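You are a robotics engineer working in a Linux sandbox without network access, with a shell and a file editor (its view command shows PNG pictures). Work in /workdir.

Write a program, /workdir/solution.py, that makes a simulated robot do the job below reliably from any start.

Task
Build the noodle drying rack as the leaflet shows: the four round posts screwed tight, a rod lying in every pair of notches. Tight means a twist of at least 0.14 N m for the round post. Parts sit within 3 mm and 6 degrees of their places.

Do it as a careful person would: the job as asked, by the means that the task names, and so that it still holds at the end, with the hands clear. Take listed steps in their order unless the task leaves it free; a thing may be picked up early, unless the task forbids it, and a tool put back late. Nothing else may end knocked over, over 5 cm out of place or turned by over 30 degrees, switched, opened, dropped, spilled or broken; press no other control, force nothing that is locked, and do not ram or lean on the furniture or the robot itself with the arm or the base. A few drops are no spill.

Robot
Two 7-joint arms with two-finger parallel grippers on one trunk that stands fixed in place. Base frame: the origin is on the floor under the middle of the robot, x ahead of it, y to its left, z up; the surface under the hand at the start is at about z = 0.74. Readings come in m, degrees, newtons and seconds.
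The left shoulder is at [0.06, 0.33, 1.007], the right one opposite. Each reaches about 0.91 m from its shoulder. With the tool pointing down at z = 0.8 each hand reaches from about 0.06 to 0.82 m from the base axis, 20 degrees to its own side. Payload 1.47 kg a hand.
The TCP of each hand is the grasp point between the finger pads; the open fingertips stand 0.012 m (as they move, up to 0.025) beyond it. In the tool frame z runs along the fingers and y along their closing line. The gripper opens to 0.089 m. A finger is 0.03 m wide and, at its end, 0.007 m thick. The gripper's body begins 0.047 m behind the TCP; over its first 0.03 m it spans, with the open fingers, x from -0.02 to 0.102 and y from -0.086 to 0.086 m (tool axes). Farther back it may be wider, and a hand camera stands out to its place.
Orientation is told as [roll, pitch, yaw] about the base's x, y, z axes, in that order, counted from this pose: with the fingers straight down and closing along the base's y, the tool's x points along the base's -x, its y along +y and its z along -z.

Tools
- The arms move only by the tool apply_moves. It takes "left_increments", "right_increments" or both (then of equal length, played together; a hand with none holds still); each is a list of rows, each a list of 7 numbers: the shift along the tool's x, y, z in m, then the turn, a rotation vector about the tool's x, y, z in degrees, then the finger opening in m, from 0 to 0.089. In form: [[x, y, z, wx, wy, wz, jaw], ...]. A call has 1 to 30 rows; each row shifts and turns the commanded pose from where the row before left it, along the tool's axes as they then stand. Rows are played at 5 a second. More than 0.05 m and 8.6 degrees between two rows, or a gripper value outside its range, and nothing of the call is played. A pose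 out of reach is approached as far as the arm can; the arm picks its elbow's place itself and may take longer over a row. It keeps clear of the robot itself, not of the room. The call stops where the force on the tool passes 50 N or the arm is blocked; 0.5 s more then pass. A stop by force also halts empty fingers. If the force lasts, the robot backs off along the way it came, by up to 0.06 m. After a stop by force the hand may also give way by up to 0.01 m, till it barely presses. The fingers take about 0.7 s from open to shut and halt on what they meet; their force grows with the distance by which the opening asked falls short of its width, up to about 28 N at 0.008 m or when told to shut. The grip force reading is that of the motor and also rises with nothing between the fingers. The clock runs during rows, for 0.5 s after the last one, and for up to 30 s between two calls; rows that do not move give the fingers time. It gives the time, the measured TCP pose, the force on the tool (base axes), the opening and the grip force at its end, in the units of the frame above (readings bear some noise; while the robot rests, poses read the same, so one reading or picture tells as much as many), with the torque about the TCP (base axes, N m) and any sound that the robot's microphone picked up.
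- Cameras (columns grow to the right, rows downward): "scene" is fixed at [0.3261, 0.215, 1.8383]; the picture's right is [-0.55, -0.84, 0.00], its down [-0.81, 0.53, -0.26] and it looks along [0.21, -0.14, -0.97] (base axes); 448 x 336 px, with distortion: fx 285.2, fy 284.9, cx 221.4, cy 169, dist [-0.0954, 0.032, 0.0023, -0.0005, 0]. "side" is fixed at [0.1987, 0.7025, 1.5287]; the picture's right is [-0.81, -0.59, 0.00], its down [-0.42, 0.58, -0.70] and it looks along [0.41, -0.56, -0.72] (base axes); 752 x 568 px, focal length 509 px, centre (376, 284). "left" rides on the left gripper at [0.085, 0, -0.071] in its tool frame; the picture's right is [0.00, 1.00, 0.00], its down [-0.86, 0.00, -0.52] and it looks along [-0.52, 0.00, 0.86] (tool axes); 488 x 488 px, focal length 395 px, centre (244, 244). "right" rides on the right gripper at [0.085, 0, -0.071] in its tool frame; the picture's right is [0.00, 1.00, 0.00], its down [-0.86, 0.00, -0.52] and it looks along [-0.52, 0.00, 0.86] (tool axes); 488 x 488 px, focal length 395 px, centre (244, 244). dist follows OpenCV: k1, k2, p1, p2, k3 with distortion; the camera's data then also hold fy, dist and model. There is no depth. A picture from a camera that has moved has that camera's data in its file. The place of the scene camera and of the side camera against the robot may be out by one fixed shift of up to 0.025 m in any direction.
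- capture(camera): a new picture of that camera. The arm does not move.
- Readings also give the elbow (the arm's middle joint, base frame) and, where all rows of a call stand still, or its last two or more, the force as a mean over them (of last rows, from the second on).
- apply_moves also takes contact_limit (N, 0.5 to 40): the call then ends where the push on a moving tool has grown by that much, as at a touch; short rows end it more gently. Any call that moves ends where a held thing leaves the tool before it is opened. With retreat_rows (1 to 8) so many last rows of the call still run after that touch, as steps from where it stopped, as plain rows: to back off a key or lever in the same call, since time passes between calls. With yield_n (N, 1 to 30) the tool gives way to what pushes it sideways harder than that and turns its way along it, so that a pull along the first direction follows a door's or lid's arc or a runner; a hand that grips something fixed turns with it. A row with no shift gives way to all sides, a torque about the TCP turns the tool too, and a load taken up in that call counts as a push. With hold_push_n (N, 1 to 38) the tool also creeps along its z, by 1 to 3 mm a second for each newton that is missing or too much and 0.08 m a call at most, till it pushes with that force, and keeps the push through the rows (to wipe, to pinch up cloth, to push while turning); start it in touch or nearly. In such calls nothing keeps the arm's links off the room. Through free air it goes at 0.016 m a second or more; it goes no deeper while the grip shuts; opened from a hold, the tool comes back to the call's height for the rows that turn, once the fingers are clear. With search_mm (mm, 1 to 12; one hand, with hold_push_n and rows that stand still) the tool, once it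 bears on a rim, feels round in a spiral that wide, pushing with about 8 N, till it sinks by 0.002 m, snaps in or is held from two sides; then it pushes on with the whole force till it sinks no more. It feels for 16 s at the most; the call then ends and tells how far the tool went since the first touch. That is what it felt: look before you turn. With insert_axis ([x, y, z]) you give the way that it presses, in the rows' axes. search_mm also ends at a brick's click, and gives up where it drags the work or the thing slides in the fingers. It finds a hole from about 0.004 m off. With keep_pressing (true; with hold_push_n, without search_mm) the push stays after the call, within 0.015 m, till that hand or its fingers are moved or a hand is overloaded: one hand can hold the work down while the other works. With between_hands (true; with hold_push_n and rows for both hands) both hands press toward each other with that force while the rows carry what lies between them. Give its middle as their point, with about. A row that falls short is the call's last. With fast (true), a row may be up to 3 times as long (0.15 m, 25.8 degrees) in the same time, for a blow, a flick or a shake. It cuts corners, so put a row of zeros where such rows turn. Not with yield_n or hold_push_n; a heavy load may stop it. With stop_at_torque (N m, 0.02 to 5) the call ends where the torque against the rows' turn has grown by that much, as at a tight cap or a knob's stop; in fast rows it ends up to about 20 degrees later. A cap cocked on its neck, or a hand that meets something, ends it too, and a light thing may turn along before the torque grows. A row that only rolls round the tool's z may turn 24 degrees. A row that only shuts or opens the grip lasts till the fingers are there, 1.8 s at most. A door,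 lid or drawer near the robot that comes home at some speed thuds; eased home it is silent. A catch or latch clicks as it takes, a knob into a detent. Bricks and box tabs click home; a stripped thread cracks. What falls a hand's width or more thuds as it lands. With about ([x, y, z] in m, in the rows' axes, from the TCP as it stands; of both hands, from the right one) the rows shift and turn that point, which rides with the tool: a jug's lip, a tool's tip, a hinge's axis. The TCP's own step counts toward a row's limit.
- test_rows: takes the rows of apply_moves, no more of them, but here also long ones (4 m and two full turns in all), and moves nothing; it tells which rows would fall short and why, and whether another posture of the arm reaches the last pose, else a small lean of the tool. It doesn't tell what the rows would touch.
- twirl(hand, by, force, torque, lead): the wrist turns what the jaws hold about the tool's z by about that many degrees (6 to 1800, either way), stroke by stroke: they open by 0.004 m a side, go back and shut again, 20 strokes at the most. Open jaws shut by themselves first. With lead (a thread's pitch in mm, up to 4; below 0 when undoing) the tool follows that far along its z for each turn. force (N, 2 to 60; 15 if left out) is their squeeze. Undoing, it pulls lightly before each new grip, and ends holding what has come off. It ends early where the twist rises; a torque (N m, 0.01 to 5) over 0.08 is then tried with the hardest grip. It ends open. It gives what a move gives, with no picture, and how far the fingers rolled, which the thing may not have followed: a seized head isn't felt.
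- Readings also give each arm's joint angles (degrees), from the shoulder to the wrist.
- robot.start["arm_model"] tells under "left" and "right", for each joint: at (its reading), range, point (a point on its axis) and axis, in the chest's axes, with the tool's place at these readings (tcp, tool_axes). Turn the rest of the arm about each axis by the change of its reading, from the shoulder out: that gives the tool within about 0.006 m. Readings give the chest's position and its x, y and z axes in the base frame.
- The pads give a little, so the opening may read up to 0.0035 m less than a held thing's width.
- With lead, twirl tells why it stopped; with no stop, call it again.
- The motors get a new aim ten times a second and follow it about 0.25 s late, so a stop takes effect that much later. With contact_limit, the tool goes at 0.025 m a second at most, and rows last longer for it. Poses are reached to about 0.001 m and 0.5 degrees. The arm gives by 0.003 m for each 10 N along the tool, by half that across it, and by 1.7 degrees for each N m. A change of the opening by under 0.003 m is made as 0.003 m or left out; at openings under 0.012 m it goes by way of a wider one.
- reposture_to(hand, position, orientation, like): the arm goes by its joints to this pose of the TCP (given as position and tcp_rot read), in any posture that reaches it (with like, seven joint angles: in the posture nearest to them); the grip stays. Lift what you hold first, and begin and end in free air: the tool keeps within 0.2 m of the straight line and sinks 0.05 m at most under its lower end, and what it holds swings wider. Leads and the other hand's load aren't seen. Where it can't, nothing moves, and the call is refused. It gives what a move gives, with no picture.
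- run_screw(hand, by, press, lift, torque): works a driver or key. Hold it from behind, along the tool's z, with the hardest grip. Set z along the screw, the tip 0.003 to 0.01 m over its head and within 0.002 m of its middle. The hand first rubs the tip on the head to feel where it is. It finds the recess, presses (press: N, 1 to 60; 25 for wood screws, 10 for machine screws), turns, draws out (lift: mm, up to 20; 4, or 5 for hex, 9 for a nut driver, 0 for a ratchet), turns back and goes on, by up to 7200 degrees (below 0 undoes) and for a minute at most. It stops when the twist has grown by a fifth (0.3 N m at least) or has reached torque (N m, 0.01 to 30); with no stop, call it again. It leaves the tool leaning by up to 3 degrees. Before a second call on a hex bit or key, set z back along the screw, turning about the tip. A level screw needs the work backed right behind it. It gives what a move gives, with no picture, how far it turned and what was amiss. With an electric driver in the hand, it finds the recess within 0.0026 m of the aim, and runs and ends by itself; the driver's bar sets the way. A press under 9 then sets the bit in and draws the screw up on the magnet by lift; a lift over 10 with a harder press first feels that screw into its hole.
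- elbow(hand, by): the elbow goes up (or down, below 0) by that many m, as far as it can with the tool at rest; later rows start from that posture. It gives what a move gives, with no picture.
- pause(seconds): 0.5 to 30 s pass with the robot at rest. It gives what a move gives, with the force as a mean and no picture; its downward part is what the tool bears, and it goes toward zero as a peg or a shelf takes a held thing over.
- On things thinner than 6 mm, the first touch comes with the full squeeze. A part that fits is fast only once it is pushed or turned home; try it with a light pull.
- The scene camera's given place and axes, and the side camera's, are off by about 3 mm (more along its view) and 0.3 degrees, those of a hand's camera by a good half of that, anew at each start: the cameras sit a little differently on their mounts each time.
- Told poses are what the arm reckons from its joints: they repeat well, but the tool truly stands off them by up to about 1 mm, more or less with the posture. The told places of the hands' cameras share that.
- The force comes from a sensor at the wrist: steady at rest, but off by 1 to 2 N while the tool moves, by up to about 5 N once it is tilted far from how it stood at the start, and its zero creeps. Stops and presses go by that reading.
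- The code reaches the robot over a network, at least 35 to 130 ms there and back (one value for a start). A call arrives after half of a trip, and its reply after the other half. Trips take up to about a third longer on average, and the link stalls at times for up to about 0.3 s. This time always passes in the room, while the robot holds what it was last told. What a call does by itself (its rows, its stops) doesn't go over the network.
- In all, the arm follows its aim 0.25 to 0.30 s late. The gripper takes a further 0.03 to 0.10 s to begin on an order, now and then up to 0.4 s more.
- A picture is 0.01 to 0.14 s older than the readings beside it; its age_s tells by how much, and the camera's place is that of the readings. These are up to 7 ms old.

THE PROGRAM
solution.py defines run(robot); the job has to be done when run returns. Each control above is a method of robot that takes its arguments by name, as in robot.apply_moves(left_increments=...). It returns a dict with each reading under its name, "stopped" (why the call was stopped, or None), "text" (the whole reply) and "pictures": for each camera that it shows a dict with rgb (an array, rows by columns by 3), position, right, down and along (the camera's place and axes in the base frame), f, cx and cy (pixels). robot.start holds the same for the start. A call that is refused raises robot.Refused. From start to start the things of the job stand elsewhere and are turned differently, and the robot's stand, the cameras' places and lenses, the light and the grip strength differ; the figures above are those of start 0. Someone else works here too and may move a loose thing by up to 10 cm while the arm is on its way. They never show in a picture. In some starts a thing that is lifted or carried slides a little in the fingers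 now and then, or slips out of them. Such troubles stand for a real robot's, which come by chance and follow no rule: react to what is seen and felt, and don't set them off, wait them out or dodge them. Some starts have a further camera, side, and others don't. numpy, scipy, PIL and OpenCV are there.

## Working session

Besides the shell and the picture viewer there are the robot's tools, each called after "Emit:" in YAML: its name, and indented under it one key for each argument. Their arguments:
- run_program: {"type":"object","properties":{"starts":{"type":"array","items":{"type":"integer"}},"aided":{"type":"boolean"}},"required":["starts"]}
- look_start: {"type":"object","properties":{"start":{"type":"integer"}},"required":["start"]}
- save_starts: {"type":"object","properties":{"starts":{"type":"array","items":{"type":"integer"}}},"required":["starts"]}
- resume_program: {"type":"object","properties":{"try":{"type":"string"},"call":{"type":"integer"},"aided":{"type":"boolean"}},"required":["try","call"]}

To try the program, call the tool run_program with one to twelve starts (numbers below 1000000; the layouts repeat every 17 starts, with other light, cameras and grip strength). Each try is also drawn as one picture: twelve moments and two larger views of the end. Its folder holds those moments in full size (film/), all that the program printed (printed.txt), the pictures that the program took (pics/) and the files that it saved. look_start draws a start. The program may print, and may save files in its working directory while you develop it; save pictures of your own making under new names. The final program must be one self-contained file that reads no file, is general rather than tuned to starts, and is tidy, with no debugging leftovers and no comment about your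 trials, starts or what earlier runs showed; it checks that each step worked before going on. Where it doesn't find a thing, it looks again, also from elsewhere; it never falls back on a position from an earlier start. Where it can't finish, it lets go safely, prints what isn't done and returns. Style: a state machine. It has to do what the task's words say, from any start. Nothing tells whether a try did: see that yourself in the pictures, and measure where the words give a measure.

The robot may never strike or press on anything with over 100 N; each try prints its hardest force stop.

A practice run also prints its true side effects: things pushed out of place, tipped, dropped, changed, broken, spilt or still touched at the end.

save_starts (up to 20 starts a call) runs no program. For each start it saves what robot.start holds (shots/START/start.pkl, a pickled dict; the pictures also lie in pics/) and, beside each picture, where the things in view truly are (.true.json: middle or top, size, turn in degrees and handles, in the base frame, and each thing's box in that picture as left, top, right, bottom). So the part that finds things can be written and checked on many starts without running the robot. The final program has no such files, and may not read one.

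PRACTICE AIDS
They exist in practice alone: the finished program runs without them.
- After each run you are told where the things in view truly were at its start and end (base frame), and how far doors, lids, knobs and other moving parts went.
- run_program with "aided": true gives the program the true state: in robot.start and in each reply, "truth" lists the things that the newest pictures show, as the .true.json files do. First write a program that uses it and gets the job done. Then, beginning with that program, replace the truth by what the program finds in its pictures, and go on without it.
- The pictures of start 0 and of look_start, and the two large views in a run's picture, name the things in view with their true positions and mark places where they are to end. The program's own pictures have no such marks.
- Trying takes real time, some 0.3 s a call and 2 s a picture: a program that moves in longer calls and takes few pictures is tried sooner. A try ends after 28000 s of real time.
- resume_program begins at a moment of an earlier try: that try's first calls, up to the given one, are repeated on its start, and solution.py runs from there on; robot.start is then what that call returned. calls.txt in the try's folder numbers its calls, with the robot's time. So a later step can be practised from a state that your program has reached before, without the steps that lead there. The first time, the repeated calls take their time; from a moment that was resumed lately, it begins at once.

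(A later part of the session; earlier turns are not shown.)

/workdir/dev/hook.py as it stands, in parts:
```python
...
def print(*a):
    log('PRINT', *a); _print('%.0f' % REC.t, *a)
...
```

Emit:
run_program:
  starts: [104,105,106,108,109,110,112,113]

```text
start 104: the program ran to its end; ended at 2025 s after 1047 calls; force stops 0; side effects: none; picture: runs/019_start104/film.png
truly, at the start (base frame, m): noodle rack base middle [0.672, -0.064, 0.753], turned -165.0 degrees; square post middle [0.793, -0.29, 0.817], turned -90.0 degrees; square post middle [0.793, -0.35, 0.817], turned -90.0 degrees; square post middle [0.793, -0.41, 0.817], turned -90.0 degrees; square post middle [0.793, -0.47, 0.817], turned -90.0 degrees; notched rail middle [0.601, -0.271, 0.76], turned 83.0 degrees; notched rail middle [0.598, -0.35, 0.76], turned -90.0 degrees; notched rail middle [0.598, -0.41, 0.76], turned -90.0 degrees; notched rail middle [0.583, -0.497, 0.76], turned 69.0 degrees; drying rod middle [0.672, 0.372, 0.762], turned 1.0 degrees; drying rod middle [0.672, 0.34, 0.762], turned 1.0 degrees; drying rod middle [0.673, 0.308, 0.762], turned 1.0 degrees; drying rod middle [0.673, 0.276, 0.762], turned 1.0 degrees; drying rod middle [0.674, 0.244, 0.762], turned 1.0 degrees; drying rod middle [0.674, 0.212, 0.762], turned 1.0 degrees; drying rod middle [0.674, 0.18, 0.762], turned 1.0 degrees
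truly, at the end (base frame, m): noodle rack base middle [0.599, -0.075, 0.753], turned 179.0 degrees; square post middle [0.726, 0.008, 0.82], turned -94.0 degrees; square post middle [0.723, -0.162, 0.82], turned -94.0 degrees; square post middle [0.476, 0.013, 0.82], turned -94.0 degrees; square post middle [0.473, -0.157, 0.82], turned -94.0 degrees; notched rail middle [0.724, -0.076, 0.873], turned 179.0 degrees; notched rail middle [0.475, -0.072, 0.873], turned 0.0 degrees; notched rail middle [0.474, -0.071, 0.984], turned -1.0 degrees; notched rail middle [0.724, -0.078, 0.984], turned 179.0 degrees; drying rod middle [0.599, -0.057, 0.994], turned -1.0 degrees; drying rod middle [0.599, -0.091, 0.994], turned -1.0 degrees; drying rod middle [0.599, -0.023, 0.994], turned -1.0 degrees; drying rod middle [0.598, -0.125, 0.994], turned -2.0 degrees; drying rod middle [0.599, -0.056, 0.883], turned -1.0 degrees; drying rod middle [0.598, -0.09, 0.883], turned -1.0 degrees; drying rod middle [0.599, -0.125, 0.883], turned -1.0 degrees
1580 a rail is not where it was seen
1646 a rail is not where it was seen
2025 the rack is built
sim 2025s real 1862s cpu 121s calls 1047 surveys 3 halts 0 shifts 2 twists [0.03, 0.07, 0.07, 0.06, 0.06, 0.08, 0.04, 0.21, 0.19, 0.2, 0.16, 0.18]

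start 105: the program ran to its end; ended at 1690 s after 827 calls; force stops 0; side effects: none; picture: runs/019_start105/film.png
truly, at the start (base frame, m): noodle rack base middle [0.578, -0.02, 0.753], turned -91.0 degrees; square post middle [0.693, -0.24, 0.817], turned -90.0 degrees; square post middle [0.693, -0.3, 0.817], turned -90.0 degrees; square post middle [0.693, -0.36, 0.817], turned -90.0 degrees; square post middle [0.693, -0.42, 0.817], turned -90.0 degrees; notched rail middle [0.514, -0.211, 0.76], turned -93.0 degrees; notched rail middle [0.479, -0.307, 0.76], turned 85.0 degrees; notched rail middle [0.498, -0.36, 0.76], turned -90.0 degrees; notched rail middle [0.498, -0.42, 0.76], turned -90.0 degrees; drying rod middle [0.558, 0.423, 0.762], turned -1.0 degrees; drying rod middle [0.557, 0.391, 0.762], turned -1.0 degrees; drying rod middle [0.557, 0.359, 0.762], turned -1.0 degrees; drying rod middle [0.556, 0.327, 0.762], turned -1.0 degrees; drying rod middle [0.556, 0.295, 0.762], turned -1.0 degrees; drying rod middle [0.555, 0.263, 0.762], turned -1.0 degrees; drying rod middle [0.555, 0.231, 0.762], turned -1.0 degrees
truly, at the end (base frame, m): noodle rack base middle [0.578, -0.02, 0.753], turned -91.0 degrees; square post middle [0.665, 0.103, 0.82], turned -94.0 degrees; square post middle [0.661, -0.147, 0.82], turned -94.0 degrees; square post middle [0.495, 0.106, 0.82], turned -4.0 degrees; square post middle [0.492, -0.144, 0.821], turned -93.0 degrees; notched rail middle [0.577, -0.145, 0.984], turned -91.0 degrees; notched rail middle [0.581, 0.105, 0.984], turned 89.0 degrees; notched rail middle [0.577, -0.146, 0.873], turned -90.0 degrees; notched rail middle [0.58, 0.105, 0.873], turned -91.0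 degrees; drying rod middle [0.563, -0.02, 0.994], turned -91.0 degrees; drying rod middle [0.597, -0.021, 0.994], turned -91.0 degrees; drying rod middle [0.63, -0.021, 0.994], turned -91.0 degrees; drying rod middle [0.528, -0.02, 0.883], turned -91.0 degrees; drying rod middle [0.528, -0.019, 0.994], turned -91.0 degrees; drying rod middle [0.561, -0.02, 0.883], turned -91.0 degrees; drying rod middle [0.596, -0.022, 0.883], turned -91.0 degrees
247 a rail is not where it was seen
532 stopped while trying to bring it over its place and look at both: the arm fell short
536 stopped while trying to bring it over its place and look at both: the arm fell short
539 stopped while trying to bring it over its place and look at both: the arm fell short
1639 stopped while trying to bring it over its place and look at both: the arm fell short
1690 the rack is built
sim 1690s real 1377s cpu 92s calls 827 surveys 2 halts 4 shifts 0 twists [0.2, 0.23, 0.19, 0.19]

start 106: the program ran to its end; ended at 1519 s after 734 calls; force stops 0; side effects: none; picture: runs/019_start106/film.png
truly, at the start (base frame, m): noodle rack base middle [0.517, 0.093, 0.753], turned 11.0 degrees; square post middle [0.643, -0.14, 0.817], turned -90.0 degrees; square post middle [0.643, -0.2, 0.817], turned -90.0 degrees; square post middle [0.643, -0.26, 0.817], turned -90.0 degrees; square post middle [0.643, -0.32, 0.817], turned -90.0 degrees; notched rail middle [0.448, -0.14, 0.76], turned -90.0 degrees; notched rail middle [0.448, -0.2, 0.76], turned -90.0 degrees; notched rail middle [0.448, -0.26, 0.76], turned -90.0 degrees; notched rail middle [0.42, -0.337, 0.76], turned -78.0 degrees; drying rod middle [0.516, 0.524, 0.762], turned -2.0 degrees; drying rod middle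 [0.515, 0.492, 0.762], turned -2.0 degrees; drying rod middle [0.514, 0.46, 0.762], turned -2.0 degrees; drying rod middle [0.513, 0.428, 0.762], turned -2.0 degrees; drying rod middle [0.511, 0.396, 0.762], turned -2.0 degrees; drying rod middle [0.51, 0.364, 0.762], turned -2.0 degrees; drying rod middle [0.509, 0.332, 0.762], turned -2.0 degrees
truly, at the end (base frame, m): noodle rack base middle [0.448, 0.071, 0.753], turned -1.0 degrees; square post middle [0.571, -0.016, 0.821], turned -94.0 degrees; square post middle [0.574, 0.154, 0.821], turned -94.0 degrees; square post middle [0.324, 0.159, 0.821], turned -4.0 degrees; square post middle [0.321, -0.011, 0.821], turned -5.0 degrees; notched rail middle [0.573, 0.069, 0.873], turned 0.0 degrees; notched rail middle [0.323, 0.073, 0.873], turned -1.0 degrees; notched rail middle [0.574, 0.069, 0.984], turned -1.0 degrees; notched rail middle [0.323, 0.073, 0.984], turned -1.0 degrees; drying rod middle [0.449, 0.088, 0.994], turned -1.0 degrees; drying rod middle [0.448, 0.054, 0.994], turned -1.0 degrees; drying rod middle [0.446, 0.02, 0.994], turned -1.0 degrees; drying rod middle [0.447, 0.122, 0.994], turned -1.0 degrees; drying rod middle [0.449, 0.088, 0.883], turned -1.0 degrees; drying rod middle [0.447, 0.054, 0.883], turned -1.0 degrees; drying rod middle [0.447, 0.021, 0.883], turned -1.0 degrees
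291 step 2, square post at [0.125, 0.085, 0.0] on the base: not seated
1518 the rack is built
sim 1518s real 1279s cpu 80s calls 734 surveys 1 halts 0 shifts 1 twists [0.23, 0.2, 0.21, 0.22]

start 108: the program ran to its end; ended at 2457 s after 1244 calls; force stops 0; side effects: none; picture: runs/019_start108/film.png
truly, at the start (base frame, m): noodle rack base middle [0.594, 0.092, 0.753], turned -85.0 degrees; square post middle [0.693, -0.14, 0.817], turned -90.0 degrees; square post middle [0.693, -0.2, 0.817], turned -90.0 degrees; square post middle [0.693, -0.26, 0.817], turned -90.0 degrees; square post middle [0.693, -0.32, 0.817], turned -90.0 degrees; notched rail middle [0.49, -0.116, 0.76], turned -78.0 degrees; notched rail middle [0.498, -0.2, 0.76], turned -90.0 degrees; notched rail middle [0.486, -0.242, 0.76], turned 91.0 degrees; notched rail middle [0.498, -0.32, 0.76], turned -90.0 degrees; drying rod middle [0.576, 0.523, 0.762], turned 1.0 degrees; drying rod middle [0.576, 0.491, 0.762], turned 1.0 degrees; drying rod middle [0.577, 0.459, 0.762], turned 1.0 degrees; drying rod middle [0.577, 0.427, 0.762], turned 1.0 degrees; drying rod middle [0.578, 0.395, 0.762], turned 1.0 degrees; drying rod middle [0.578, 0.363, 0.762], turned 1.0 degrees; drying rod middle [0.579, 0.331, 0.762], turned 1.0 degrees
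truly, at the end (base frame, m): noodle rack base middle [0.48, 0.086, 0.753], turned -78.0 degrees; square post middle [0.59, -0.018, 0.82], turned -81.0 degrees; square post middle [0.537, 0.227, 0.821], turned -81.0 degrees; square post middle [0.371, 0.191, 0.821], turned 9.0 degrees; square post middle [0.424, -0.054, 0.82], turned -81.0 degrees; notched rail middle [0.454, 0.209, 0.874], turned -78.0 degrees; notched rail middle [0.495, -0.201, 0.76], turned -90.0 degrees; notched rail middle [0.481, -0.241, 0.76], turned 91.0 degrees; notched rail middle [0.508, -0.036, 0.873], turned -77.0 degrees; drying rod middle [0.576, 0.523, 0.762], turned 1.0 degrees; drying rod middle [0.576, 0.491, 0.762], turned 1.0 degrees; drying rod middle [0.577, 0.459, 0.762], turned 1.0 degrees; drying rod middle [0.577, 0.427, 0.762], turned 1.0 degrees; drying rod middle [0.431, 0.075, 0.883], turned -78.0 degrees; drying rod middle [0.464, 0.083, 0.883], turned -78.0 degrees; drying rod middle [0.497, 0.092, 0.883], turned -78.0 degrees
g on the way down
1395 stopped while trying to take the part: the fingers met something on the way down
1463 stopped while trying to take the part: the fingers met something on the way down
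1536 stopped while trying to take the part: the fingers met something on the way down
1607 stopped while trying to take the part: the fingers met something on the way down
1674 stopped while trying to take the part: the fingers met something on the way down
1736 stopped while trying to take the part: the fingers met something on the way down
1803 stopped while trying to take the part: the fingers met something on the way down
1970 step 4, rod at [0.0, -0.017, 0.117] on the base: not seated
2001 step 4, rod at [0.0, -0.051, 0.117] on the base: not seen there
2045 step 4, rod at [0.0, 0.051, 0.117] on the base: not seated
2045 step 4, rod at [0.0, 0.017, 0.117] on the base: not seen there
2045 step 3, rail at [0.125, 0.0, 0.095] on the base: not seen there
2045 step 3, rail at [-0.125, 0.0, 0.095] on the base: not seen there
2045 not found: {'rail': 2}
2119 not found: {'rail': 2, 'rod': 2}
2191 not found: {'rail': 2, 'rod': 2}
2191 step 3, rail at [0.125, 0.0, 0.095] on the base: no way to get a part there
2265 not found: {'rail': 2, 'rod': 2}
2265 step 3, rail at [-0.125, 0.0, 0.095] on the base: no way to get a part there
2341 not found: {'rail': 2, 'rod': 2}
2341 step 3, rail at [0.125, 0.0, 0.095] on the base: no way to get a part there
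2422 not found: {'rail': 2, 'rod': 2}
2422 step 3, rail at [-0.125, 0.0, 0.095] on the base: no way to get a part there
2456 not done: step 3, rail at [-0.125, 0.0, 0.095] on the base is missing
not done: step 3, rail at [0.125, 0.0, 0.095] on the base is missing
not done: step 4, rod at [0.0, -0.051, 0.117] on the base is missing
not done: step 4, rod at [0.0, -0.017, 0.117] on the base is missing
not done: step 4, rod at [0.0, 0.017, 0.117] on the base is missing
not done: step 4, rod at [0.0, 0.051, 0.117] on the base is missing
not done: step 6, rail at [-0.125, 0.0, 0.206] on the base is missing
not done: step 6, rail at [0.125, 0.0, 0.206] on the base is missing
not done: step 7, rod at [0.0, -0.051, 0.228] on the base is missing
not done: step 7, rod at [0.0, -0.017, 0.228] on the base is missing
not done: step 7, rod at [0.0, 0.017, 0.228] on the base is missing
not done: step 7, rod at [0.0, 0.051, 0.228] on the base is missing
sim 2456s real 2451s cpu 829s calls 1244 surveys 16 halts 9 shifts 1 twists [0.21, 0.25, 0.2, 0.21]

start 109: the program ran to its end; ended at 1753 s after 869 calls; force stops 0; side effects: none; picture: runs/019_start109/film.png
truly, at the start (base frame, m): noodle rack base middle [0.659, 0.108, 0.753], turned -91.0 degrees; square post middle [0.743, -0.14, 0.817], turned -90.0 degrees; square post middle [0.743, -0.2, 0.817], turned -90.0 degrees; square post middle [0.743, -0.26, 0.817], turned -90.0 degrees; square post middle [0.743, -0.32, 0.817], turned -90.0 degrees; notched rail middle [0.548, -0.14, 0.76], turned -90.0 degrees; notched rail middle [0.548, -0.2, 0.76], turned -90.0 degrees; notched rail middle [0.505, -0.26, 0.76], turned -91.0 degrees; notched rail middle [0.525, -0.345, 0.76], turned -89.0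 degrees; drying rod middle [0.605, 0.522, 0.762], turned 0.0 degrees; drying rod middle [0.605, 0.49, 0.762], turned 0.0 degrees; drying rod middle [0.605, 0.458, 0.762], turned 0.0 degrees; drying rod middle [0.605, 0.426, 0.762], turned 0.0 degrees; drying rod middle [0.605, 0.394, 0.762], turned 0.0 degrees; drying rod middle [0.605, 0.362, 0.762], turned 0.0 degrees; drying rod middle [0.605, 0.33, 0.762], turned 0.0 degrees
truly, at the end (base frame, m): noodle rack base middle [0.553, 0.097, 0.753], turned -84.0 degrees; square post middle [0.65, -0.019, 0.82], turned -87.0 degrees; square post middle [0.625, 0.23, 0.82], turned -88.0 degrees; square post middle [0.456, 0.213, 0.82], turned 2.0 degrees; square post middle [0.481, -0.036, 0.82], turned -87.0 degrees; notched rail middle [0.54, 0.221, 0.873], turned -84.0 degrees; notched rail middle [0.566, -0.027, 0.873], turned -84.0 degrees; notched rail middle [0.564, -0.028, 0.984], turned -84.0 degrees; notched rail middle [0.539, 0.222, 0.984], turned -84.0 degrees; drying rod middle [0.5, 0.091, 0.994], turned -84.0 degrees; drying rod middle [0.534, 0.095, 0.994], turned -84.0 degrees; drying rod middle [0.568, 0.099, 0.994], turned -84.0 degrees; drying rod middle [0.602, 0.102, 0.994], turned -84.0 degrees; drying rod middle [0.502, 0.092, 0.883], turned -84.0 degrees; drying rod middle [0.536, 0.096, 0.883], turned -84.0 degrees; drying rod middle [0.603, 0.102, 0.883], turned -84.0 degrees
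1754 the rack is built
sim 1754s real 1398s cpu 88s calls 869 surveys 1 halts 0 shifts 1 twists [0.24, 0.23, 0.24, 0.21]

start 110: the program ran to its end; ended at 1193 s after 599 calls; force stops 0; side effects: none; picture: runs/019_start110/film.png
truly, at the start (base frame, m): noodle rack base middle [0.66, 0.092, 0.753], turned -80.0 degrees; square post middle [0.743, -0.14, 0.817], turned -90.0 degrees; square post middle [0.743, -0.2, 0.817], turned -90.0 degrees; square post middle [0.743, -0.26, 0.817], turned -90.0 degrees; square post middle [0.743, -0.32, 0.817], turned -90.0 degrees; notched rail middle [0.548, -0.14, 0.76], turned -90.0 degrees; notched rail middle [0.548, -0.2, 0.76], turned -90.0 degrees; notched rail middle [0.548, -0.26, 0.76], turned -90.0 degrees; notched rail middle [0.548, -0.32, 0.76], turned -90.0 degrees; drying rod middle [0.592, 0.525, 0.762], turned 1.0 degrees; drying rod middle [0.592, 0.493, 0.762], turned 1.0 degrees; drying rod middle [0.593, 0.461, 0.762], turned 1.0 degrees; drying rod middle [0.593, 0.429, 0.762], turned 1.0 degrees; drying rod middle [0.593, 0.397, 0.762], turned 1.0 degrees; drying rod middle [0.594, 0.365, 0.762], turned 1.0 degrees; drying rod middle [0.594, 0.333, 0.762], turned 1.0 degrees
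truly, at the end (base frame, m): noodle rack base middle [0.555, 0.081, 0.753], turned -80.0 degrees; square post middle [0.661, -0.027, 0.82], turned -81.0 degrees; square post middle [0.449, 0.189, 0.821], turned -81.0 degrees; square post middle [0.494, -0.057, 0.82], turned -80.0 degrees; square post middle [0.617, 0.219, 0.82], turned -80.0 degrees; notched rail middle [0.534, 0.204, 0.874], turned -80.0 degrees; notched rail middle [0.579, -0.042, 0.873], turned -80.0 degrees; notched rail middle [0.548, -0.26, 0.76], turned -90.0 degrees; notched rail middle [0.548, -0.32, 0.76], turned -90.0 degrees; drying rod middle [0.592, 0.525, 0.762], turned 1.0 degrees; drying rod middle [0.592, 0.493, 0.762], turned 1.0 degrees; drying rod middle [0.573, 0.083, 0.9], turned -80.0 degrees; drying rod middle [0.607, 0.091, 0.9], turned -79.0 degrees; drying rod middle [0.507, 0.072, 0.883], turned -80.0 degrees; drying rod middle [0.54, 0.078, 0.883], turned -80.0 degrees; drying rod middle [0.574, 0.084, 0.883], turned -80.0 degrees
556 step 4, rod at [0.0, -0.051, 0.117] on the base: not seen there
600 step 4, rod at [0.0, -0.017, 0.117] on the base: not seen there
701 step 4, rod at [0.0, -0.017, 0.117] on the base: not seated
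707 a rod is not where it was seen
749 not found: {'rod': 1}
823 step 4, rod at [0.0, -0.051, 0.117] on the base: no way to get a part there
894 not found: {'rod': 2}
965 not found: {'rod': 1}
1040 step 4, rod at [0.0, -0.051, 0.117] on the base: no way to get a part there
1115 step 4, rod at [0.0, -0.051, 0.117] on the base: no way to get a part there
1193 not done: step 4, rod at [0.0, -0.051, 0.117] on the base is missing
not done: step 4, rod at [0.0, -0.017, 0.117] on the base is missing
not done: step 5, round post at [-0.125, -0.085, 0.111] on the base is missing
not done: step 5, round post at [-0.125, 0.085, 0.111] on the base is missing
not done: step 5, round post at [0.125, -0.085, 0.111] on the base is missing
not done: step 5, round post at [0.125, 0.085, 0.111] on the base is missing
not done: step 6, rail at [-0.125, 0.0, 0.206] on the base is missing
not done: step 6, rail at [0.125, 0.0, 0.206] on the base is missing
not done: step 7, rod at [0.0, -0.051, 0.228] on the base is missing
not done: step 7, rod at [0.0, -0.017, 0.228] on the base is missing
not done: step 7, rod at [0.0, 0.017, 0.228] on the base is missing
not done: step 7, rod at [0.0, 0.051, 0.228] on the base is missing
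sim 1193s real 1139s cpu 437s calls 599 surveys 9 halts 0 shifts 1 twists []

start 112: the program ran to its end; ended at 1522 s after 704 calls; force stops 0; side effects: none; picture: runs/019_start112/film.png
truly, at the start (base frame, m): noodle rack base middle [0.693, 0.041, 0.753], turned -92.0 degrees; square post middle [0.793, -0.19, 0.817], turned -90.0 degrees; square post middle [0.793, -0.25, 0.817], turned -90.0 degrees; square post middle [0.793, -0.31, 0.817], turned -90.0 degrees; square post middle [0.793, -0.37, 0.817], turned -90.0 degrees; notched rail middle [0.598, -0.19, 0.76], turned -90.0 degrees; notched rail middle [0.598, -0.25, 0.76], turned -90.0 degrees; notched rail middle [0.598, -0.31, 0.76], turned -90.0 degrees; notched rail middle [0.584, -0.373, 0.76], turned 95.0 degrees; drying rod middle [0.655, 0.472, 0.762], turned 0.0 degrees; drying rod middle [0.655, 0.44, 0.762], turned 0.0 degrees; drying rod middle [0.655, 0.408, 0.762], turned 0.0 degrees; drying rod middle [0.655, 0.376, 0.762], turned 0.0 degrees; drying rod middle [0.655, 0.344, 0.762], turned 0.0 degrees; drying rod middle [0.655, 0.312, 0.762], turned 0.0 degrees; drying rod middle [0.655, 0.28, 0.762], turned 0.0 degrees
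truly, at the end (base frame, m): noodle rack base middle [0.601, 0.038, 0.753], turned -85.0 degrees; square post middle [0.698, -0.078, 0.82], turned -84.0 degrees; square post middle [0.674, 0.171, 0.82], turned -85.0 degrees; square post middle [0.505, 0.155, 0.82], turned -85.0 degrees; square post middle [0.529, -0.094, 0.82], turned -85.0 degrees; notched rail middle [0.59, 0.163, 0.873], turned -85.0 degrees; notched rail middle [0.615, -0.086, 0.873], turned -85.0 degrees; notched rail middle [0.598, -0.31, 0.76], turned -90.0 degrees; notched rail middle [0.584, -0.373, 0.76], turned 95.0 degrees; drying rod middle [0.653, 0.045, 0.883], turned -84.0 degrees; drying rod middle [0.618, 0.054, 0.886], turned -84.0 degrees; drying rod middle [0.655, 0.408, 0.762], turned 0.0 degrees; drying rod middle [0.655, 0.376, 0.762], turned 0.0 degrees; drying rod middle [0.655, 0.344, 0.762], turned 0.0 degrees; drying rod middle [0.655, 0.312, 0.762], turned 0.0 degrees; drying rod middle [0.655, 0.28, 0.762], turned 0.0 degrees
89 not found: {'rod': 4}
160 not found: {'rod': 2}
233 not found: {'rod': 4}
596 stopped while trying to take the part: the fingers did not close on the part
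638 step 4, rod at [0.0, -0.051, 0.117] on the base: not seen there
638 not found: {'rod': 2}
677 a rod is not where it was seen
720 not found: {'rod': 5}
770 stopped while trying to take the part: the fingers did not close on the part
814 not found: {'rod': 1}
892 step 4, rod at [0.0, 0.017, 0.117] on the base: no way to get a part there
958 step 4, rod at [0.0, -0.017, 0.117] on the base: not seen there
958 step 4, rod at [0.0, -0.051, 0.117] on the base: not seen there
958 not found: {'rod': 2}
1000 a rod is not where it was seen
1038 not found: {'rod': 2}
1078 a rod is not where it was seen
1121 not found: {'rod': 2}
1121 step 4, rod at [0.0, -0.051, 0.117] on the base: no way to get a part there
1195 not found: {'rod': 5}
1195 step 4, rod at [0.0, -0.051, 0.117] on the base: no way to get a part there
1268 step 4, rod at [0.0, 0.017, 0.117] on the base: no way to get a part there
1342 step 4, rod at [0.0, -0.017, 0.117] on the base: not seen there
1342 step 4, rod at [0.0, -0.051, 0.117] on the base: not seen there
1342 not found: {'rod': 4}
1411 not found: {'rod': 1}
1485 not found: {'rod': 2}
1522 not done: step 4, rod at [0.0, -0.051, 0.117] on the base is missing
not done: step 4, rod at [0.0, -0.017, 0.117] on the base is missing
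not done: step 4, rod at [0.0, 0.017, 0.117] on the base is missing
not done: step 4, rod at [0.0, 0.051, 0.117] on the base is missing
not done: step 5, round post at [-0.125, -0.085, 0.111] on the base is missing
not done: step 5, round post at [-0.125, 0.085, 0.111] on the base is missing
not done: step 5, round post at [0.125, -0.085, 0.111] on the base is missing
not done: step 5, round post at [0.125, 0.085, 0.111] on the base is missing
not done: step 6, rail at [-0.125, 0.0, 0.206] on the base is missing
not done: step 6, rail at [0.125, 0.0, 0.206] on the base is missing
not done: step 7, rod at [0.0, -0.051, 0.228] on the base is missing
not done: step 7, rod at [0.0, -0.017, 0.228] on the base is missing
not done: step 7, rod at [0.0, 0.017, 0.228] on the base is missing
not done: step 7, rod at [0.0, 0.051, 0.228] on the base is missing
sim 1522s real 2364s cpu 1511s calls 704 surveys 14 halts 2 shifts 1 twists []

start 113: the program ran to its end; ended at 1674 s after 818 calls; force stops 0; side effects: none; picture: runs/019_start113/film.png
truly, at the start (base frame, m): noodle rack base middle [0.632, 0.043, 0.753], turned -74.0 degrees; square post middle [0.793, -0.19, 0.817], turned -90.0 degrees; square post middle [0.793, -0.25, 0.817], turned -90.0 degrees; square post middle [0.793, -0.31, 0.817], turned -90.0 degrees; square post middle [0.793, -0.37, 0.817], turned -90.0 degrees; notched rail middle [0.598, -0.19, 0.76], turned -90.0 degrees; notched rail middle [0.598, -0.25, 0.76], turned -90.0 degrees; notched rail middle [0.598, -0.31, 0.76], turned -90.0 degrees; notched rail middle [0.598, -0.37, 0.76], turned -90.0 degrees; drying rod middle [0.655, 0.472, 0.762], turned 0.0 degrees; drying rod middle [0.655, 0.44, 0.762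], turned 0.0 degrees; drying rod middle [0.655, 0.408, 0.762], turned 0.0 degrees; drying rod middle [0.655, 0.376, 0.762], turned 0.0 degrees; drying rod middle [0.655, 0.344, 0.762], turned 0.0 degrees; drying rod middle [0.655, 0.312, 0.762], turned 0.0 degrees; drying rod middle [0.655, 0.28, 0.762], turned 0.0 degrees
truly, at the end (base frame, m): noodle rack base middle [0.556, 0.023, 0.753], turned -87.0 degrees; square post middle [0.633, 0.153, 0.82], turned -88.0 degrees; square post middle [0.464, 0.143, 0.82], turned 0.0 degrees; square post middle [0.647, -0.097, 0.82], turned -90.0 degrees; square post middle [0.478, -0.107, 0.82], turned -90.0 degrees; notched rail middle [0.548, 0.149, 0.873], turned -87.0 degrees; notched rail middle [0.564, -0.102, 0.873], turned -86.0 degrees; notched rail middle [0.548, 0.148, 0.985], turned -87.0 degrees; notched rail middle [0.563, -0.101, 0.984], turned -87.0 degrees; drying rod middle [0.504, 0.019, 0.994], turned -87.0 degrees; drying rod middle [0.539, 0.022, 0.994], turned -87.0 degrees; drying rod middle [0.572, 0.024, 0.994], turned -87.0 degrees; drying rod middle [0.605, 0.026, 0.995], turned -86.0 degrees; drying rod middle [0.505, 0.019, 0.883], turned -86.0 degrees; drying rod middle [0.539, 0.021, 0.883], turned -86.0 degrees; drying rod middle [0.572, 0.023, 0.883], turned -86.0 degrees
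1626 stopped while trying to bring it over its place and look at both: the arm fell short
1674 the rack is built
sim 1674s real 1436s cpu 77s calls 818 surveys 1 halts 1 shifts 1 twists [0.22, 0.13, 0.1, 0.14, 0.11, 0.13, 0.16, 0.2, 0.21]
```

View /workdir/runs/019_start112/film.png

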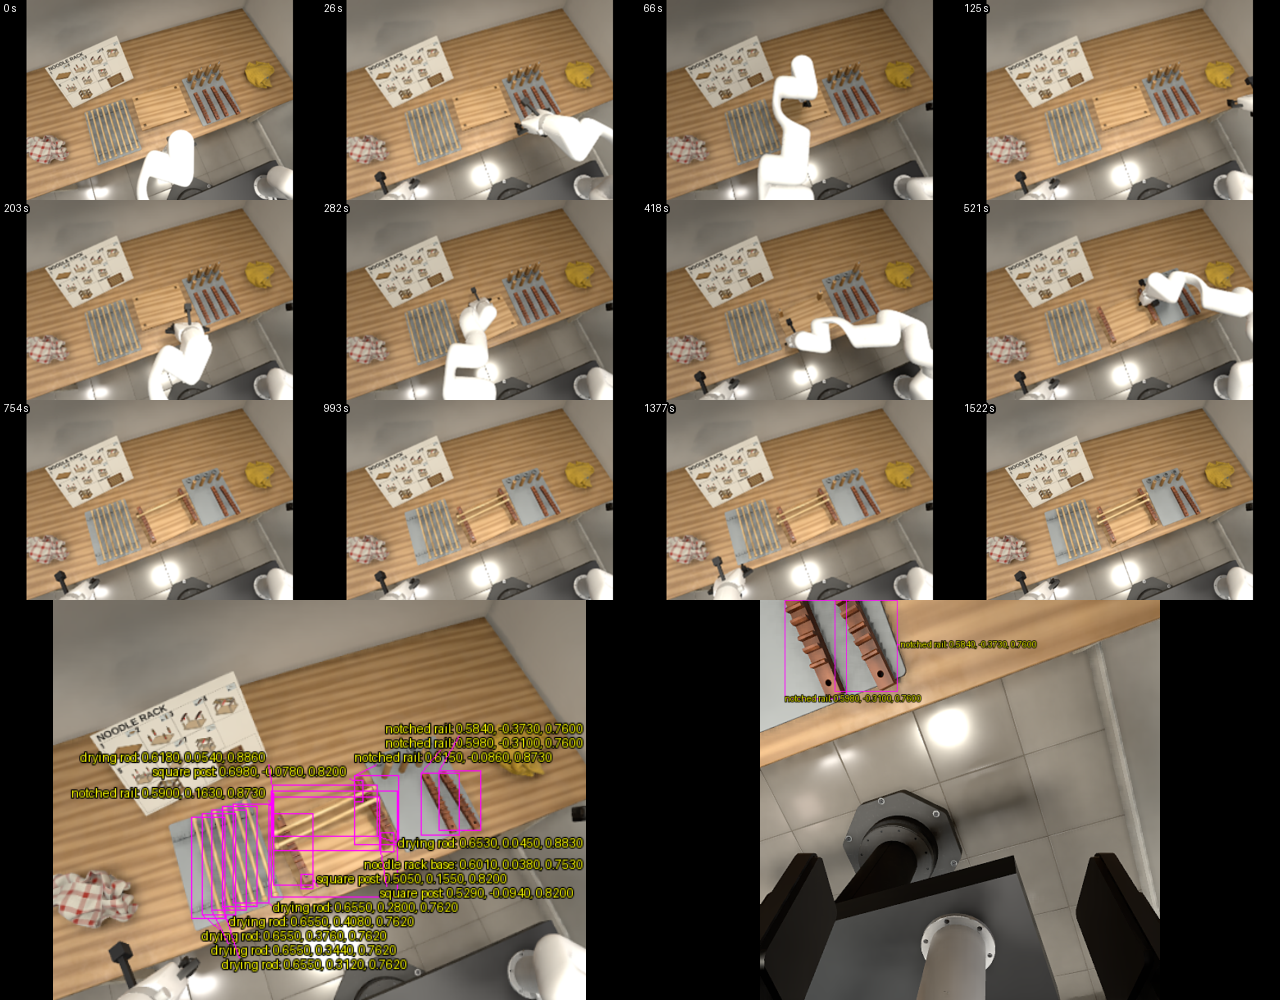

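```bash
cd /workdir; ls runs/019_start112/ runs/019_start112/pics | head -40; grep -n "found\|searched" runs/019_start112/log.txt | head -70 | cut -c1-170
```

```text
runs/019_start112/:
calls.pkl
calls.txt
film
film.png
log.txt
pics
printed.txt
solution.py

runs/019_start112/pics:
000_left.json
000_left.png
000_right.json
000_right.png
000_scene.json
000_scene.png
000_side.json
000_side.png
008_right.json
008_right.png
010_right.json
010_right.png
013_right.json
013_right.png
015_right.json
015_right.png
018_right.json
018_right.png
020_right.json
020_right.png
024_left.json
024_left.png
026_left.json
026_left.png
029_left.json
029_left.png
031_left.json
031_left.png
033_left.json
61:  46    89.4       found rail [ 0.5983 -0.1889  0.7598] axis [1.     0.001  0.0005] x [-0.0005  0.0068  1.    ] 0.76
62:  46    89.4       found rail [ 0.5985 -0.2491  0.7595] axis [1.     0.0016 0.003 ] x [-0.0031  0.0119  0.9999] 0.77
63:  46    89.4       found rail [ 0.5985 -0.3091  0.7595] axis [1.     0.0023 0.0034] x [-0.0034 -0.0094  1.    ] 0.75
64:  46    89.4       found rail [ 0.5847 -0.3722  0.7592] axis [0.9962 0.0873 0.0061] x [-0.0065  0.0052  1.    ] 0.73
65:  46    89.4       searched rail [0.747] 4s
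66:  46    89.4       found rod [0.6543 0.3448 0.7643] axis [1.     0.0016 0.0044] x [-0.0044 -0.      1.    ] 0.63
67:  46    89.4       found rod [0.6543 0.3767 0.7634] axis [ 1.     -0.0001  0.0037] x [-0.0037  0.      1.    ] 0.59
68:  46    89.4       found rod [0.6543 0.4408 0.763 ] axis [1.     0.0008 0.0063] x [-0.0063 -0.      1.    ] 0.58
69:  46    89.4       searched rod [0.747] 11s
70:  46    89.4       found round post [ 0.7399 -0.1885  0.8124] axis [-0.0037  0.0017  1.    ] x [1.     0.     0.0037] 0.82
71:  46    89.4       found round post [ 0.7401 -0.2486  0.8118] axis [-0.0024  0.0032  1.    ] x [1.     0.     0.0024] 0.79
72:  46    89.4       found round post [ 0.7403 -0.3686  0.8111] axis [-0.0061  0.0025  1.    ] x [1.     0.     0.0061] 0.75
73:  46    89.4       found round post [ 0.7402 -0.3084  0.811 ] axis [-0.0046  0.0055  1.    ] x [1.     0.     0.0046] 0.75
74:  46    89.4       searched round post [0.747] 5s
75:  46    89.4       found square post [ 0.7932 -0.3082  0.8202] axis [-0.0026 -0.0042  1.    ] x [ 0.9999 -0.0105  0.0025] 0.75
76:  46    89.4       found square post [ 0.7936 -0.3684  0.8191] axis [-0.0011  0.0036  1.    ] x [ 0.9999 -0.0166  0.0012] 0.73
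77:  46    89.4       found square post [ 0.7929 -0.2481  0.8225] axis [ 0.0017 -0.0075  1.    ] x [ 0.9998  0.0201 -0.0015] 0.71
78:  46    89.4       found square post [ 0.7928 -0.1884  0.8215] axis [-0.0054  0.0006  1.    ] x [0.9952 0.0974 0.0053] 0.65
79:  46    89.4       searched square post [0.747] 7s
80:  46    89.4       searched rod [0.744, 0.766] 15s
81:  46    89.4       found rod [0.6454 0.473  0.8075] axis [-0.9458  0.0078 -0.3246] x [-0.3245  0.009   0.9458] 0.46
82:  46    89.4       searched rod [0.745, 0.766] 59s
83:  46    89.4 PRINT not found: {'rod': 4}
149:  79   159.7       found rod [0.6543 0.4081 0.7643] axis [1.     0.0009 0.0013] x [-0.0013 -0.      1.    ] 0.59
150:  79   159.7       found rod [0.6531 0.4717 0.7659] axis [ 0.9999  0.0025 -0.0114] x [0.0114 0.     0.9999] 0.53
151:  79   159.7       found rod [0.6662 0.3122 0.7656] axis [ 1.      0.0044 -0.0041] x [0.0041 0.     1.    ] 0.49
152:  79   159.7       searched rod [0.747] 11s
153:  79   159.7       searched rod [0.744, 0.766] 14s
154:  79   159.7       searched rod [0.745, 0.766] 57s
155:  79   159.7 PRINT not found: {'rod': 2}
233: 114   232.9       searched rod [0.747] 10s
234: 114   232.9       searched rod [0.744, 0.766] 20s
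235: 114   232.9       found rod [0.6525 0.4111 0.803 ] axis [-0.9886 -0.0013 -0.1509] x [-0.1509  0.      0.9886] 0.50
236: 114   232.9       found rod [0.6466 0.3818 0.7985] axis [-0.9559 -0.0249 -0.2928] x [-0.2927 -0.0077  0.9562] 0.48
237: 114   232.9       searched rod [0.745, 0.766] 75s
238: 114   232.9 PRINT not found: {'rod': 4}
628: 313   637.7       found rod [0.6538 0.4088 0.7618] axis [1.     0.0015 0.0016] x [-0.0016 -0.      1.    ] 0.58
629: 313   637.7       found rod [0.654  0.3447 0.7629] axis [0.9999 0.0045 0.0095] x [-0.0095 -0.      1.    ] 0.54
630: 313   637.7       found rod [0.6541 0.2802 0.762 ] axis [ 1.      0.0003 -0.0006] x [0.0006 0.     1.    ] 0.50
631: 313   637.7       found rod [0.6537 0.3766 0.7618] axis [1.     0.0021 0.0042] x [-0.0042 -0.      1.    ] 0.51
632: 313   637.7       searched rod [0.747] 10s
633: 313   637.7       found rod [0.6447 0.3734 0.8947] axis [ 1.     -0.0003  0.0005] x [-0.0005  0.      1.    ] 0.55
634: 313   637.7       searched rod [0.744, 0.766, np.float64(0.883)] 19s
635: 313   637.7       searched rod [0.745, 0.766] 55s
636: 313   637.7 PRINT not found: {'rod': 2}
727: 352   719.9       searched rod [0.747] 10s
728: 352   719.9       found rod [0.7042 0.0498 0.7669] axis [-0.0977  0.9949  0.0253] x [ 0.0023 -0.0252  0.9997] 0.46
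729: 352   719.9       searched rod [0.744, 0.766, np.float64(0.883)] 29s
730: 352   719.9       found rod [0.6531 0.3712 0.7809] axis [-0.9906  0.0423 -0.1305] x [-0.1303  0.0071  0.9915] 0.43
731: 352   719.9       searched rod [0.745, 0.766] 72s
732: 352   719.9 PRINT not found: {'rod': 5}
822: 400   813.8       searched rod [0.747] 10s
823: 400   813.8       found rod [0.6639 0.4424 0.759 ] axis [ 1.      0.0043 -0.0076] x [0.0076 0.     1.    ] 0.54
824: 400   813.8       found rod [0.6529 0.3299 0.8949] axis [1.     0.0053 0.0024] x [-0.0024 -0.      1.    ] 0.48
825: 400   813.8       found rod [0.6532 0.3079 0.8949] axis [1.     0.0062 0.0062] x [-0.0062 -0.      1.    ] 0.50
826: 400   813.8       found rod [0.6482 0.3519 0.8948] axis [1.     0.0049 0.0051] x [-0.0051 -0.      1.    ] 0.47
827: 400   813.8       searched rod [0.744, 0.766, np.float64(0.883)] 28s
828: 400   813.8       found rod [0.6534 0.3127 0.7625] axis [-1.     -0.0036 -0.0078] x [-0.0078  0.0001  1.    ] 0.55
829: 400   813.8       searched rod [0.745, 0.766] 57s
830: 400   813.8 PRINT not found: {'rod': 1}
963: 455   958.2       found rod [0.6538 0.3451 0.7633] axis [1.     0.     0.0027] x [-0.0027 -0.      1.    ] 0.55
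964: 455   958.2       found rod [0.6531 0.3754 0.7575] axis [ 1.     -0.0008 -0.0041] x [ 0.0041 -0.      1.    ] 0.49
965: 455   958.2       searched rod [0.747] 9s
966: 455   958.2       found rod [0.69   0.2816 0.7638] axis [1.     0.0002 0.0028] x [-0.0028 -0.      1.    ] 0.43
967: 455   958.2       searched rod [0.744, 0.766, np.float64(0.883)] 22s
968: 455   958.2       searched rod [0.745, 0.766] 54s
969: 455   958.2 PRINT not found: {'rod': 2}
1064: 494  1038.5       found rod [0.6541 0.2807 0.7628] axis [1.     0.0022 0.0001] x [-0.0001 -0.      1.    ] 0.53
1065: 494  1038.5       searched rod [0.747] 7s
1066: 494  1038.5       found rod [0.6256 0.3038 0.8948] axis [ 1.      0.0007 -0.0059] x [0.0059 0.     1.    ] 0.45
```

```bash
cd /workdir && python3 - <<'EOF'
import cv2,glob,numpy as np
fs=sorted(glob.glob('runs/019_start112/pics/0[23]*_left.png'))[:6]
ims=[cv2.imread(f) for f in fs]
cv2.imwrite('v/a.png',np.vstack([np.hstack(ims[:3]),np.hstack(ims[3:6])]))
print(fs)
EOF
```

```text
['runs/019_start112/pics/024_left.png', 'runs/019_start112/pics/026_left.png', 'runs/019_start112/pics/029_left.png', 'runs/019_start112/pics/031_left.png', 'runs/019_start112/pics/033_left.png', 'runs/019_start112/pics/036_left.png']
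```

View /workdir/v/a.png

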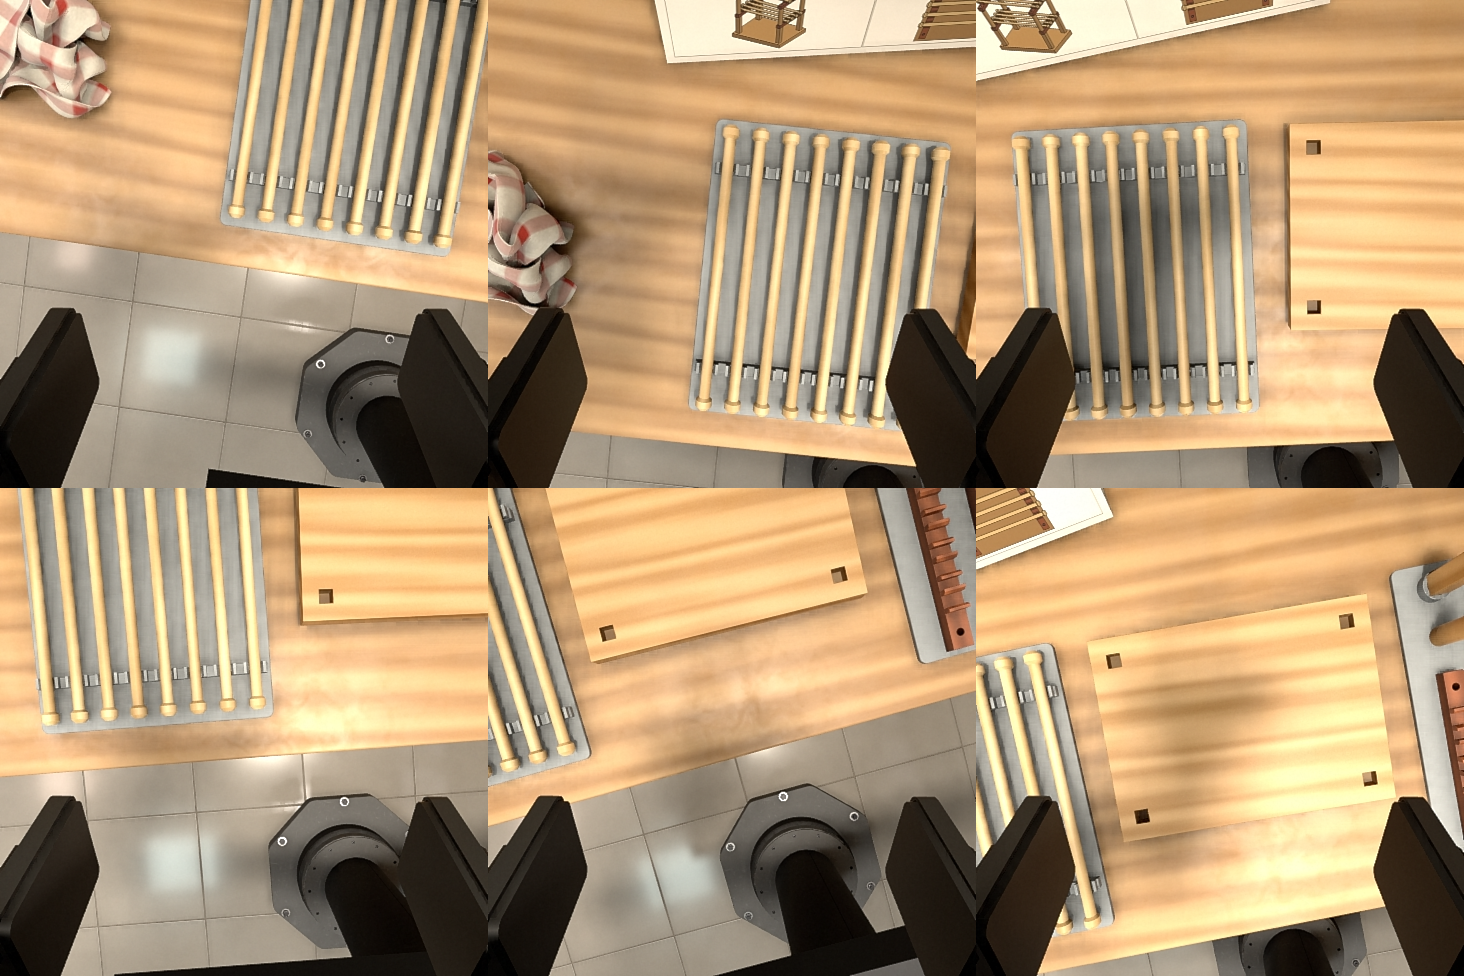

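```bash
cd /workdir && dev/lg 019_start110 255 300 | grep -v "^ *[0-9]* *[0-9.]* [lr] " | head -40; grep -n "PRINT\|INSPECT" runs/019_start110/log.txt | head; echo; grep "PRINT" runs/019_start108/log.txt | head -20 | cut -c1-150
```

```text
 256 521.4 CARRY left step 4 rod at [0.0 0.051 0.117]
 259 529.8 fit base 10 views 1 score 0.58 750 at [0.5067 0.0719 0.883 ] d [ 0. -0.7 -0.1] [ 0. 0. -0.]
 259 529.8 SEAT left step 4 rod at [0.0 0.051 0.117]
 265 545.2 CHECK left step 4 rod at [0.0 0.051 0.117]
 266 545.2 fit rod 1 views 1 score 0.65 146 at [0.5067 0.0719 0.883 ] d [ 1.5 -0.3 0. ] [-0. -0. 0.]
 266 545.2 CHOOSE left step 4 rod at [0.0 0.051 0.117]
 266 545.2 INSPECT left step 4 rod at [0.0 0.051 0.117]
 274 555.5 fit base 11 views 4 score 0.56 6585 at [0.5566 0.0809 0.753 ] d [ 0.3 -0.1 -0.8] [ 0. 0. -0.]
 274 555.5 fit rod 1 views 4 score 0.63 729 at [0.507 0.0718 0.883 ] d [ 1. -0.3 0.6] [-0.1 -0. -0.1]
 274 555.5 fit rod 1 views 4 score 0.63 729 at [0.508 0.0715 0.8836] d [ 0. -0. 0.] [0. 0. 0.]
 274 555.5 fit rod 1 views 4 score 0.63 729 at [0.508 0.0715 0.8836] d [-0. -0. -0.] [-0. -0. 0.]
 274 555.5 fit rod 1 views 4 score 0.63 729 at [0.508 0.0715 0.8836] d [ 0. -0. -0.] [-0. -0. 0.]
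 274 555.5 fit rod 1 views 4 score 0.65 730 at [0.5405 0.0778 0.883 ] d [0.8 0.4 0.3] [-0.1 -0. 0. ]
 274 555.5 fit rod 1 views 4 score 0.65 730 at [0.5412 0.0782 0.8833] d [-0. 0. 0.] [0. 0. 0.]
 274 555.5 fit rod 1 views 4 score 0.65 730 at [0.5412 0.0782 0.8833] d [-0. 0. -0.] [-0. -0. 0.]
 274 555.5 fit rod 1 views 4 score 0.65 730 at [0.5412 0.0782 0.8833] d [-0. 0. -0.] [-0. -0. 0.]
 274 555.5 fit rod 1 views 4 score 0.64 703 at [0.5739 0.0838 0.883 ] d [ 0.5 0.1 -0.8] [-0.1 -0. -0. ]
 274 555.5 fit rod 1 views 4 score 0.64 704 at [0.5744 0.0839 0.8822] d [ 0. -0. -0.] [0. 0. 0.]
 274 555.5 fit rod 1 views 4 score 0.64 703 at [0.5744 0.0839 0.8822] d [ 0. 0. -0.1] [-0. -0. -0.]
 274 555.5 fit rod 1 views 4 score 0.64 703 at [0.5744 0.0839 0.8821] d [-0. 0. -0.] [-0. -0. -0.]
 274 555.5 fit rod 1 views 4 score 0.60 644 at [0.6074 0.0899 0.883 ] d [-0.4 -0.2 -0.8] [-0.4 -0.1 0. ]
 274 555.5 fit rod 1 views 4 score 0.60 645 at [0.607 0.0896 0.8822] d [ 0. -0. -0.1] [0. 0. 0.]
 274 555.5 fit rod 1 views 4 score 0.60 644 at [0.607 0.0896 0.8821] d [0. 0. 0.] [-0. -0. -0.]
 274 555.5 fit rod 1 views 4 score 0.60 645 at [0.607 0.0896 0.8821] d [ 0. 0. -0.] [-0. -0. -0.]
 274 555.5 PRINT step 4 rod at [0.0 -0.051 0.117]: not seen there
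 274 555.5 SURVEY left step 4 rod at [0.0 0.051 0.117]
 299 591.3 fit base 10 views 12 score 0.55 8060 at [0.5569 0.0808 0.753 ] d [-1. -0.1 -0.5] [ 0. 0. -0.1]
232: 131   283.2 INSPECT right step 2, square post at [-0.125, 0.085, 0.0] on the base
328: 172   366.7 INSPECT right step 3, rail at [-0.125, 0.0, 0.095] on the base
475: 266   545.2 INSPECT left step 4, rod at [0.0, 0.051, 0.117] on the base
501: 274   555.5 PRINT step 4, rod at [0.0, -0.051, 0.117] on the base: not seen there
546: 307   600.5 PRINT step 4, rod at [0.0, -0.017, 0.117] on the base: not seen there
649: 350   691.0 INSPECT left step 4, rod at [0.0, -0.017, 0.117] on the base
671: 358   700.7 PRINT step 4, rod at [0.0, -0.017, 0.117] on the base: not seated
685: 363   706.7 PRINT a rod is not where it was seen
762: 396   749.2 PRINT not found: {'rod': 1}
845: 429   822.7 PRINT step 4, rod at [0.0, -0.051, 0.117] on the base: no way to get a part there

 560  1256.5 PRINT stopped while trying to take the part: the fingers met something on the way down
 600  1325.3 PRINT stopped while trying to take the part: the fingers met something on the way down
 641  1394.9 PRINT stopped while trying to take the part: the fingers met something on the way down
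 682  1463.1 PRINT stopped while trying to take the part: the fingers met something on the way down
 725  1535.8 PRINT stopped while trying to take the part: the fingers met something on the way down
 766  1607.0 PRINT stopped while trying to take the part: the fingers met something on the way down
 806  1673.5 PRINT stopped while trying to take the part: the fingers met something on the way down
 846  1736.2 PRINT stopped while trying to take the part: the fingers met something on the way down
 886  1802.8 PRINT stopped while trying to take the part: the fingers met something on the way down
1014  1970.0 PRINT step 4, rod at [0.0, -0.017, 0.117] on the base: not seated
1038  2000.9 PRINT step 4, rod at [0.0, -0.051, 0.117] on the base: not seen there
1071  2045.3 PRINT step 4, rod at [0.0, 0.051, 0.117] on the base: not seated
1071  2045.3 PRINT step 4, rod at [0.0, 0.017, 0.117] on the base: not seen there
1071  2045.3 PRINT step 3, rail at [0.125, 0.0, 0.095] on the base: not seen there
1071  2045.3 PRINT step 3, rail at [-0.125, 0.0, 0.095] on the base: not seen there
1071  2045.3 PRINT not found: {'rail': 2}
1105  2119.3 PRINT not found: {'rail': 2, 'rod': 2}
1138  2191.3 PRINT not found: {'rail': 2, 'rod': 2}
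1138  2191.3 PRINT step 3, rail at [0.125, 0.0, 0.095] on the base: no way to get a part there
1172  2264.8 PRINT not found: {'rail': 2, 'rod': 2}
```

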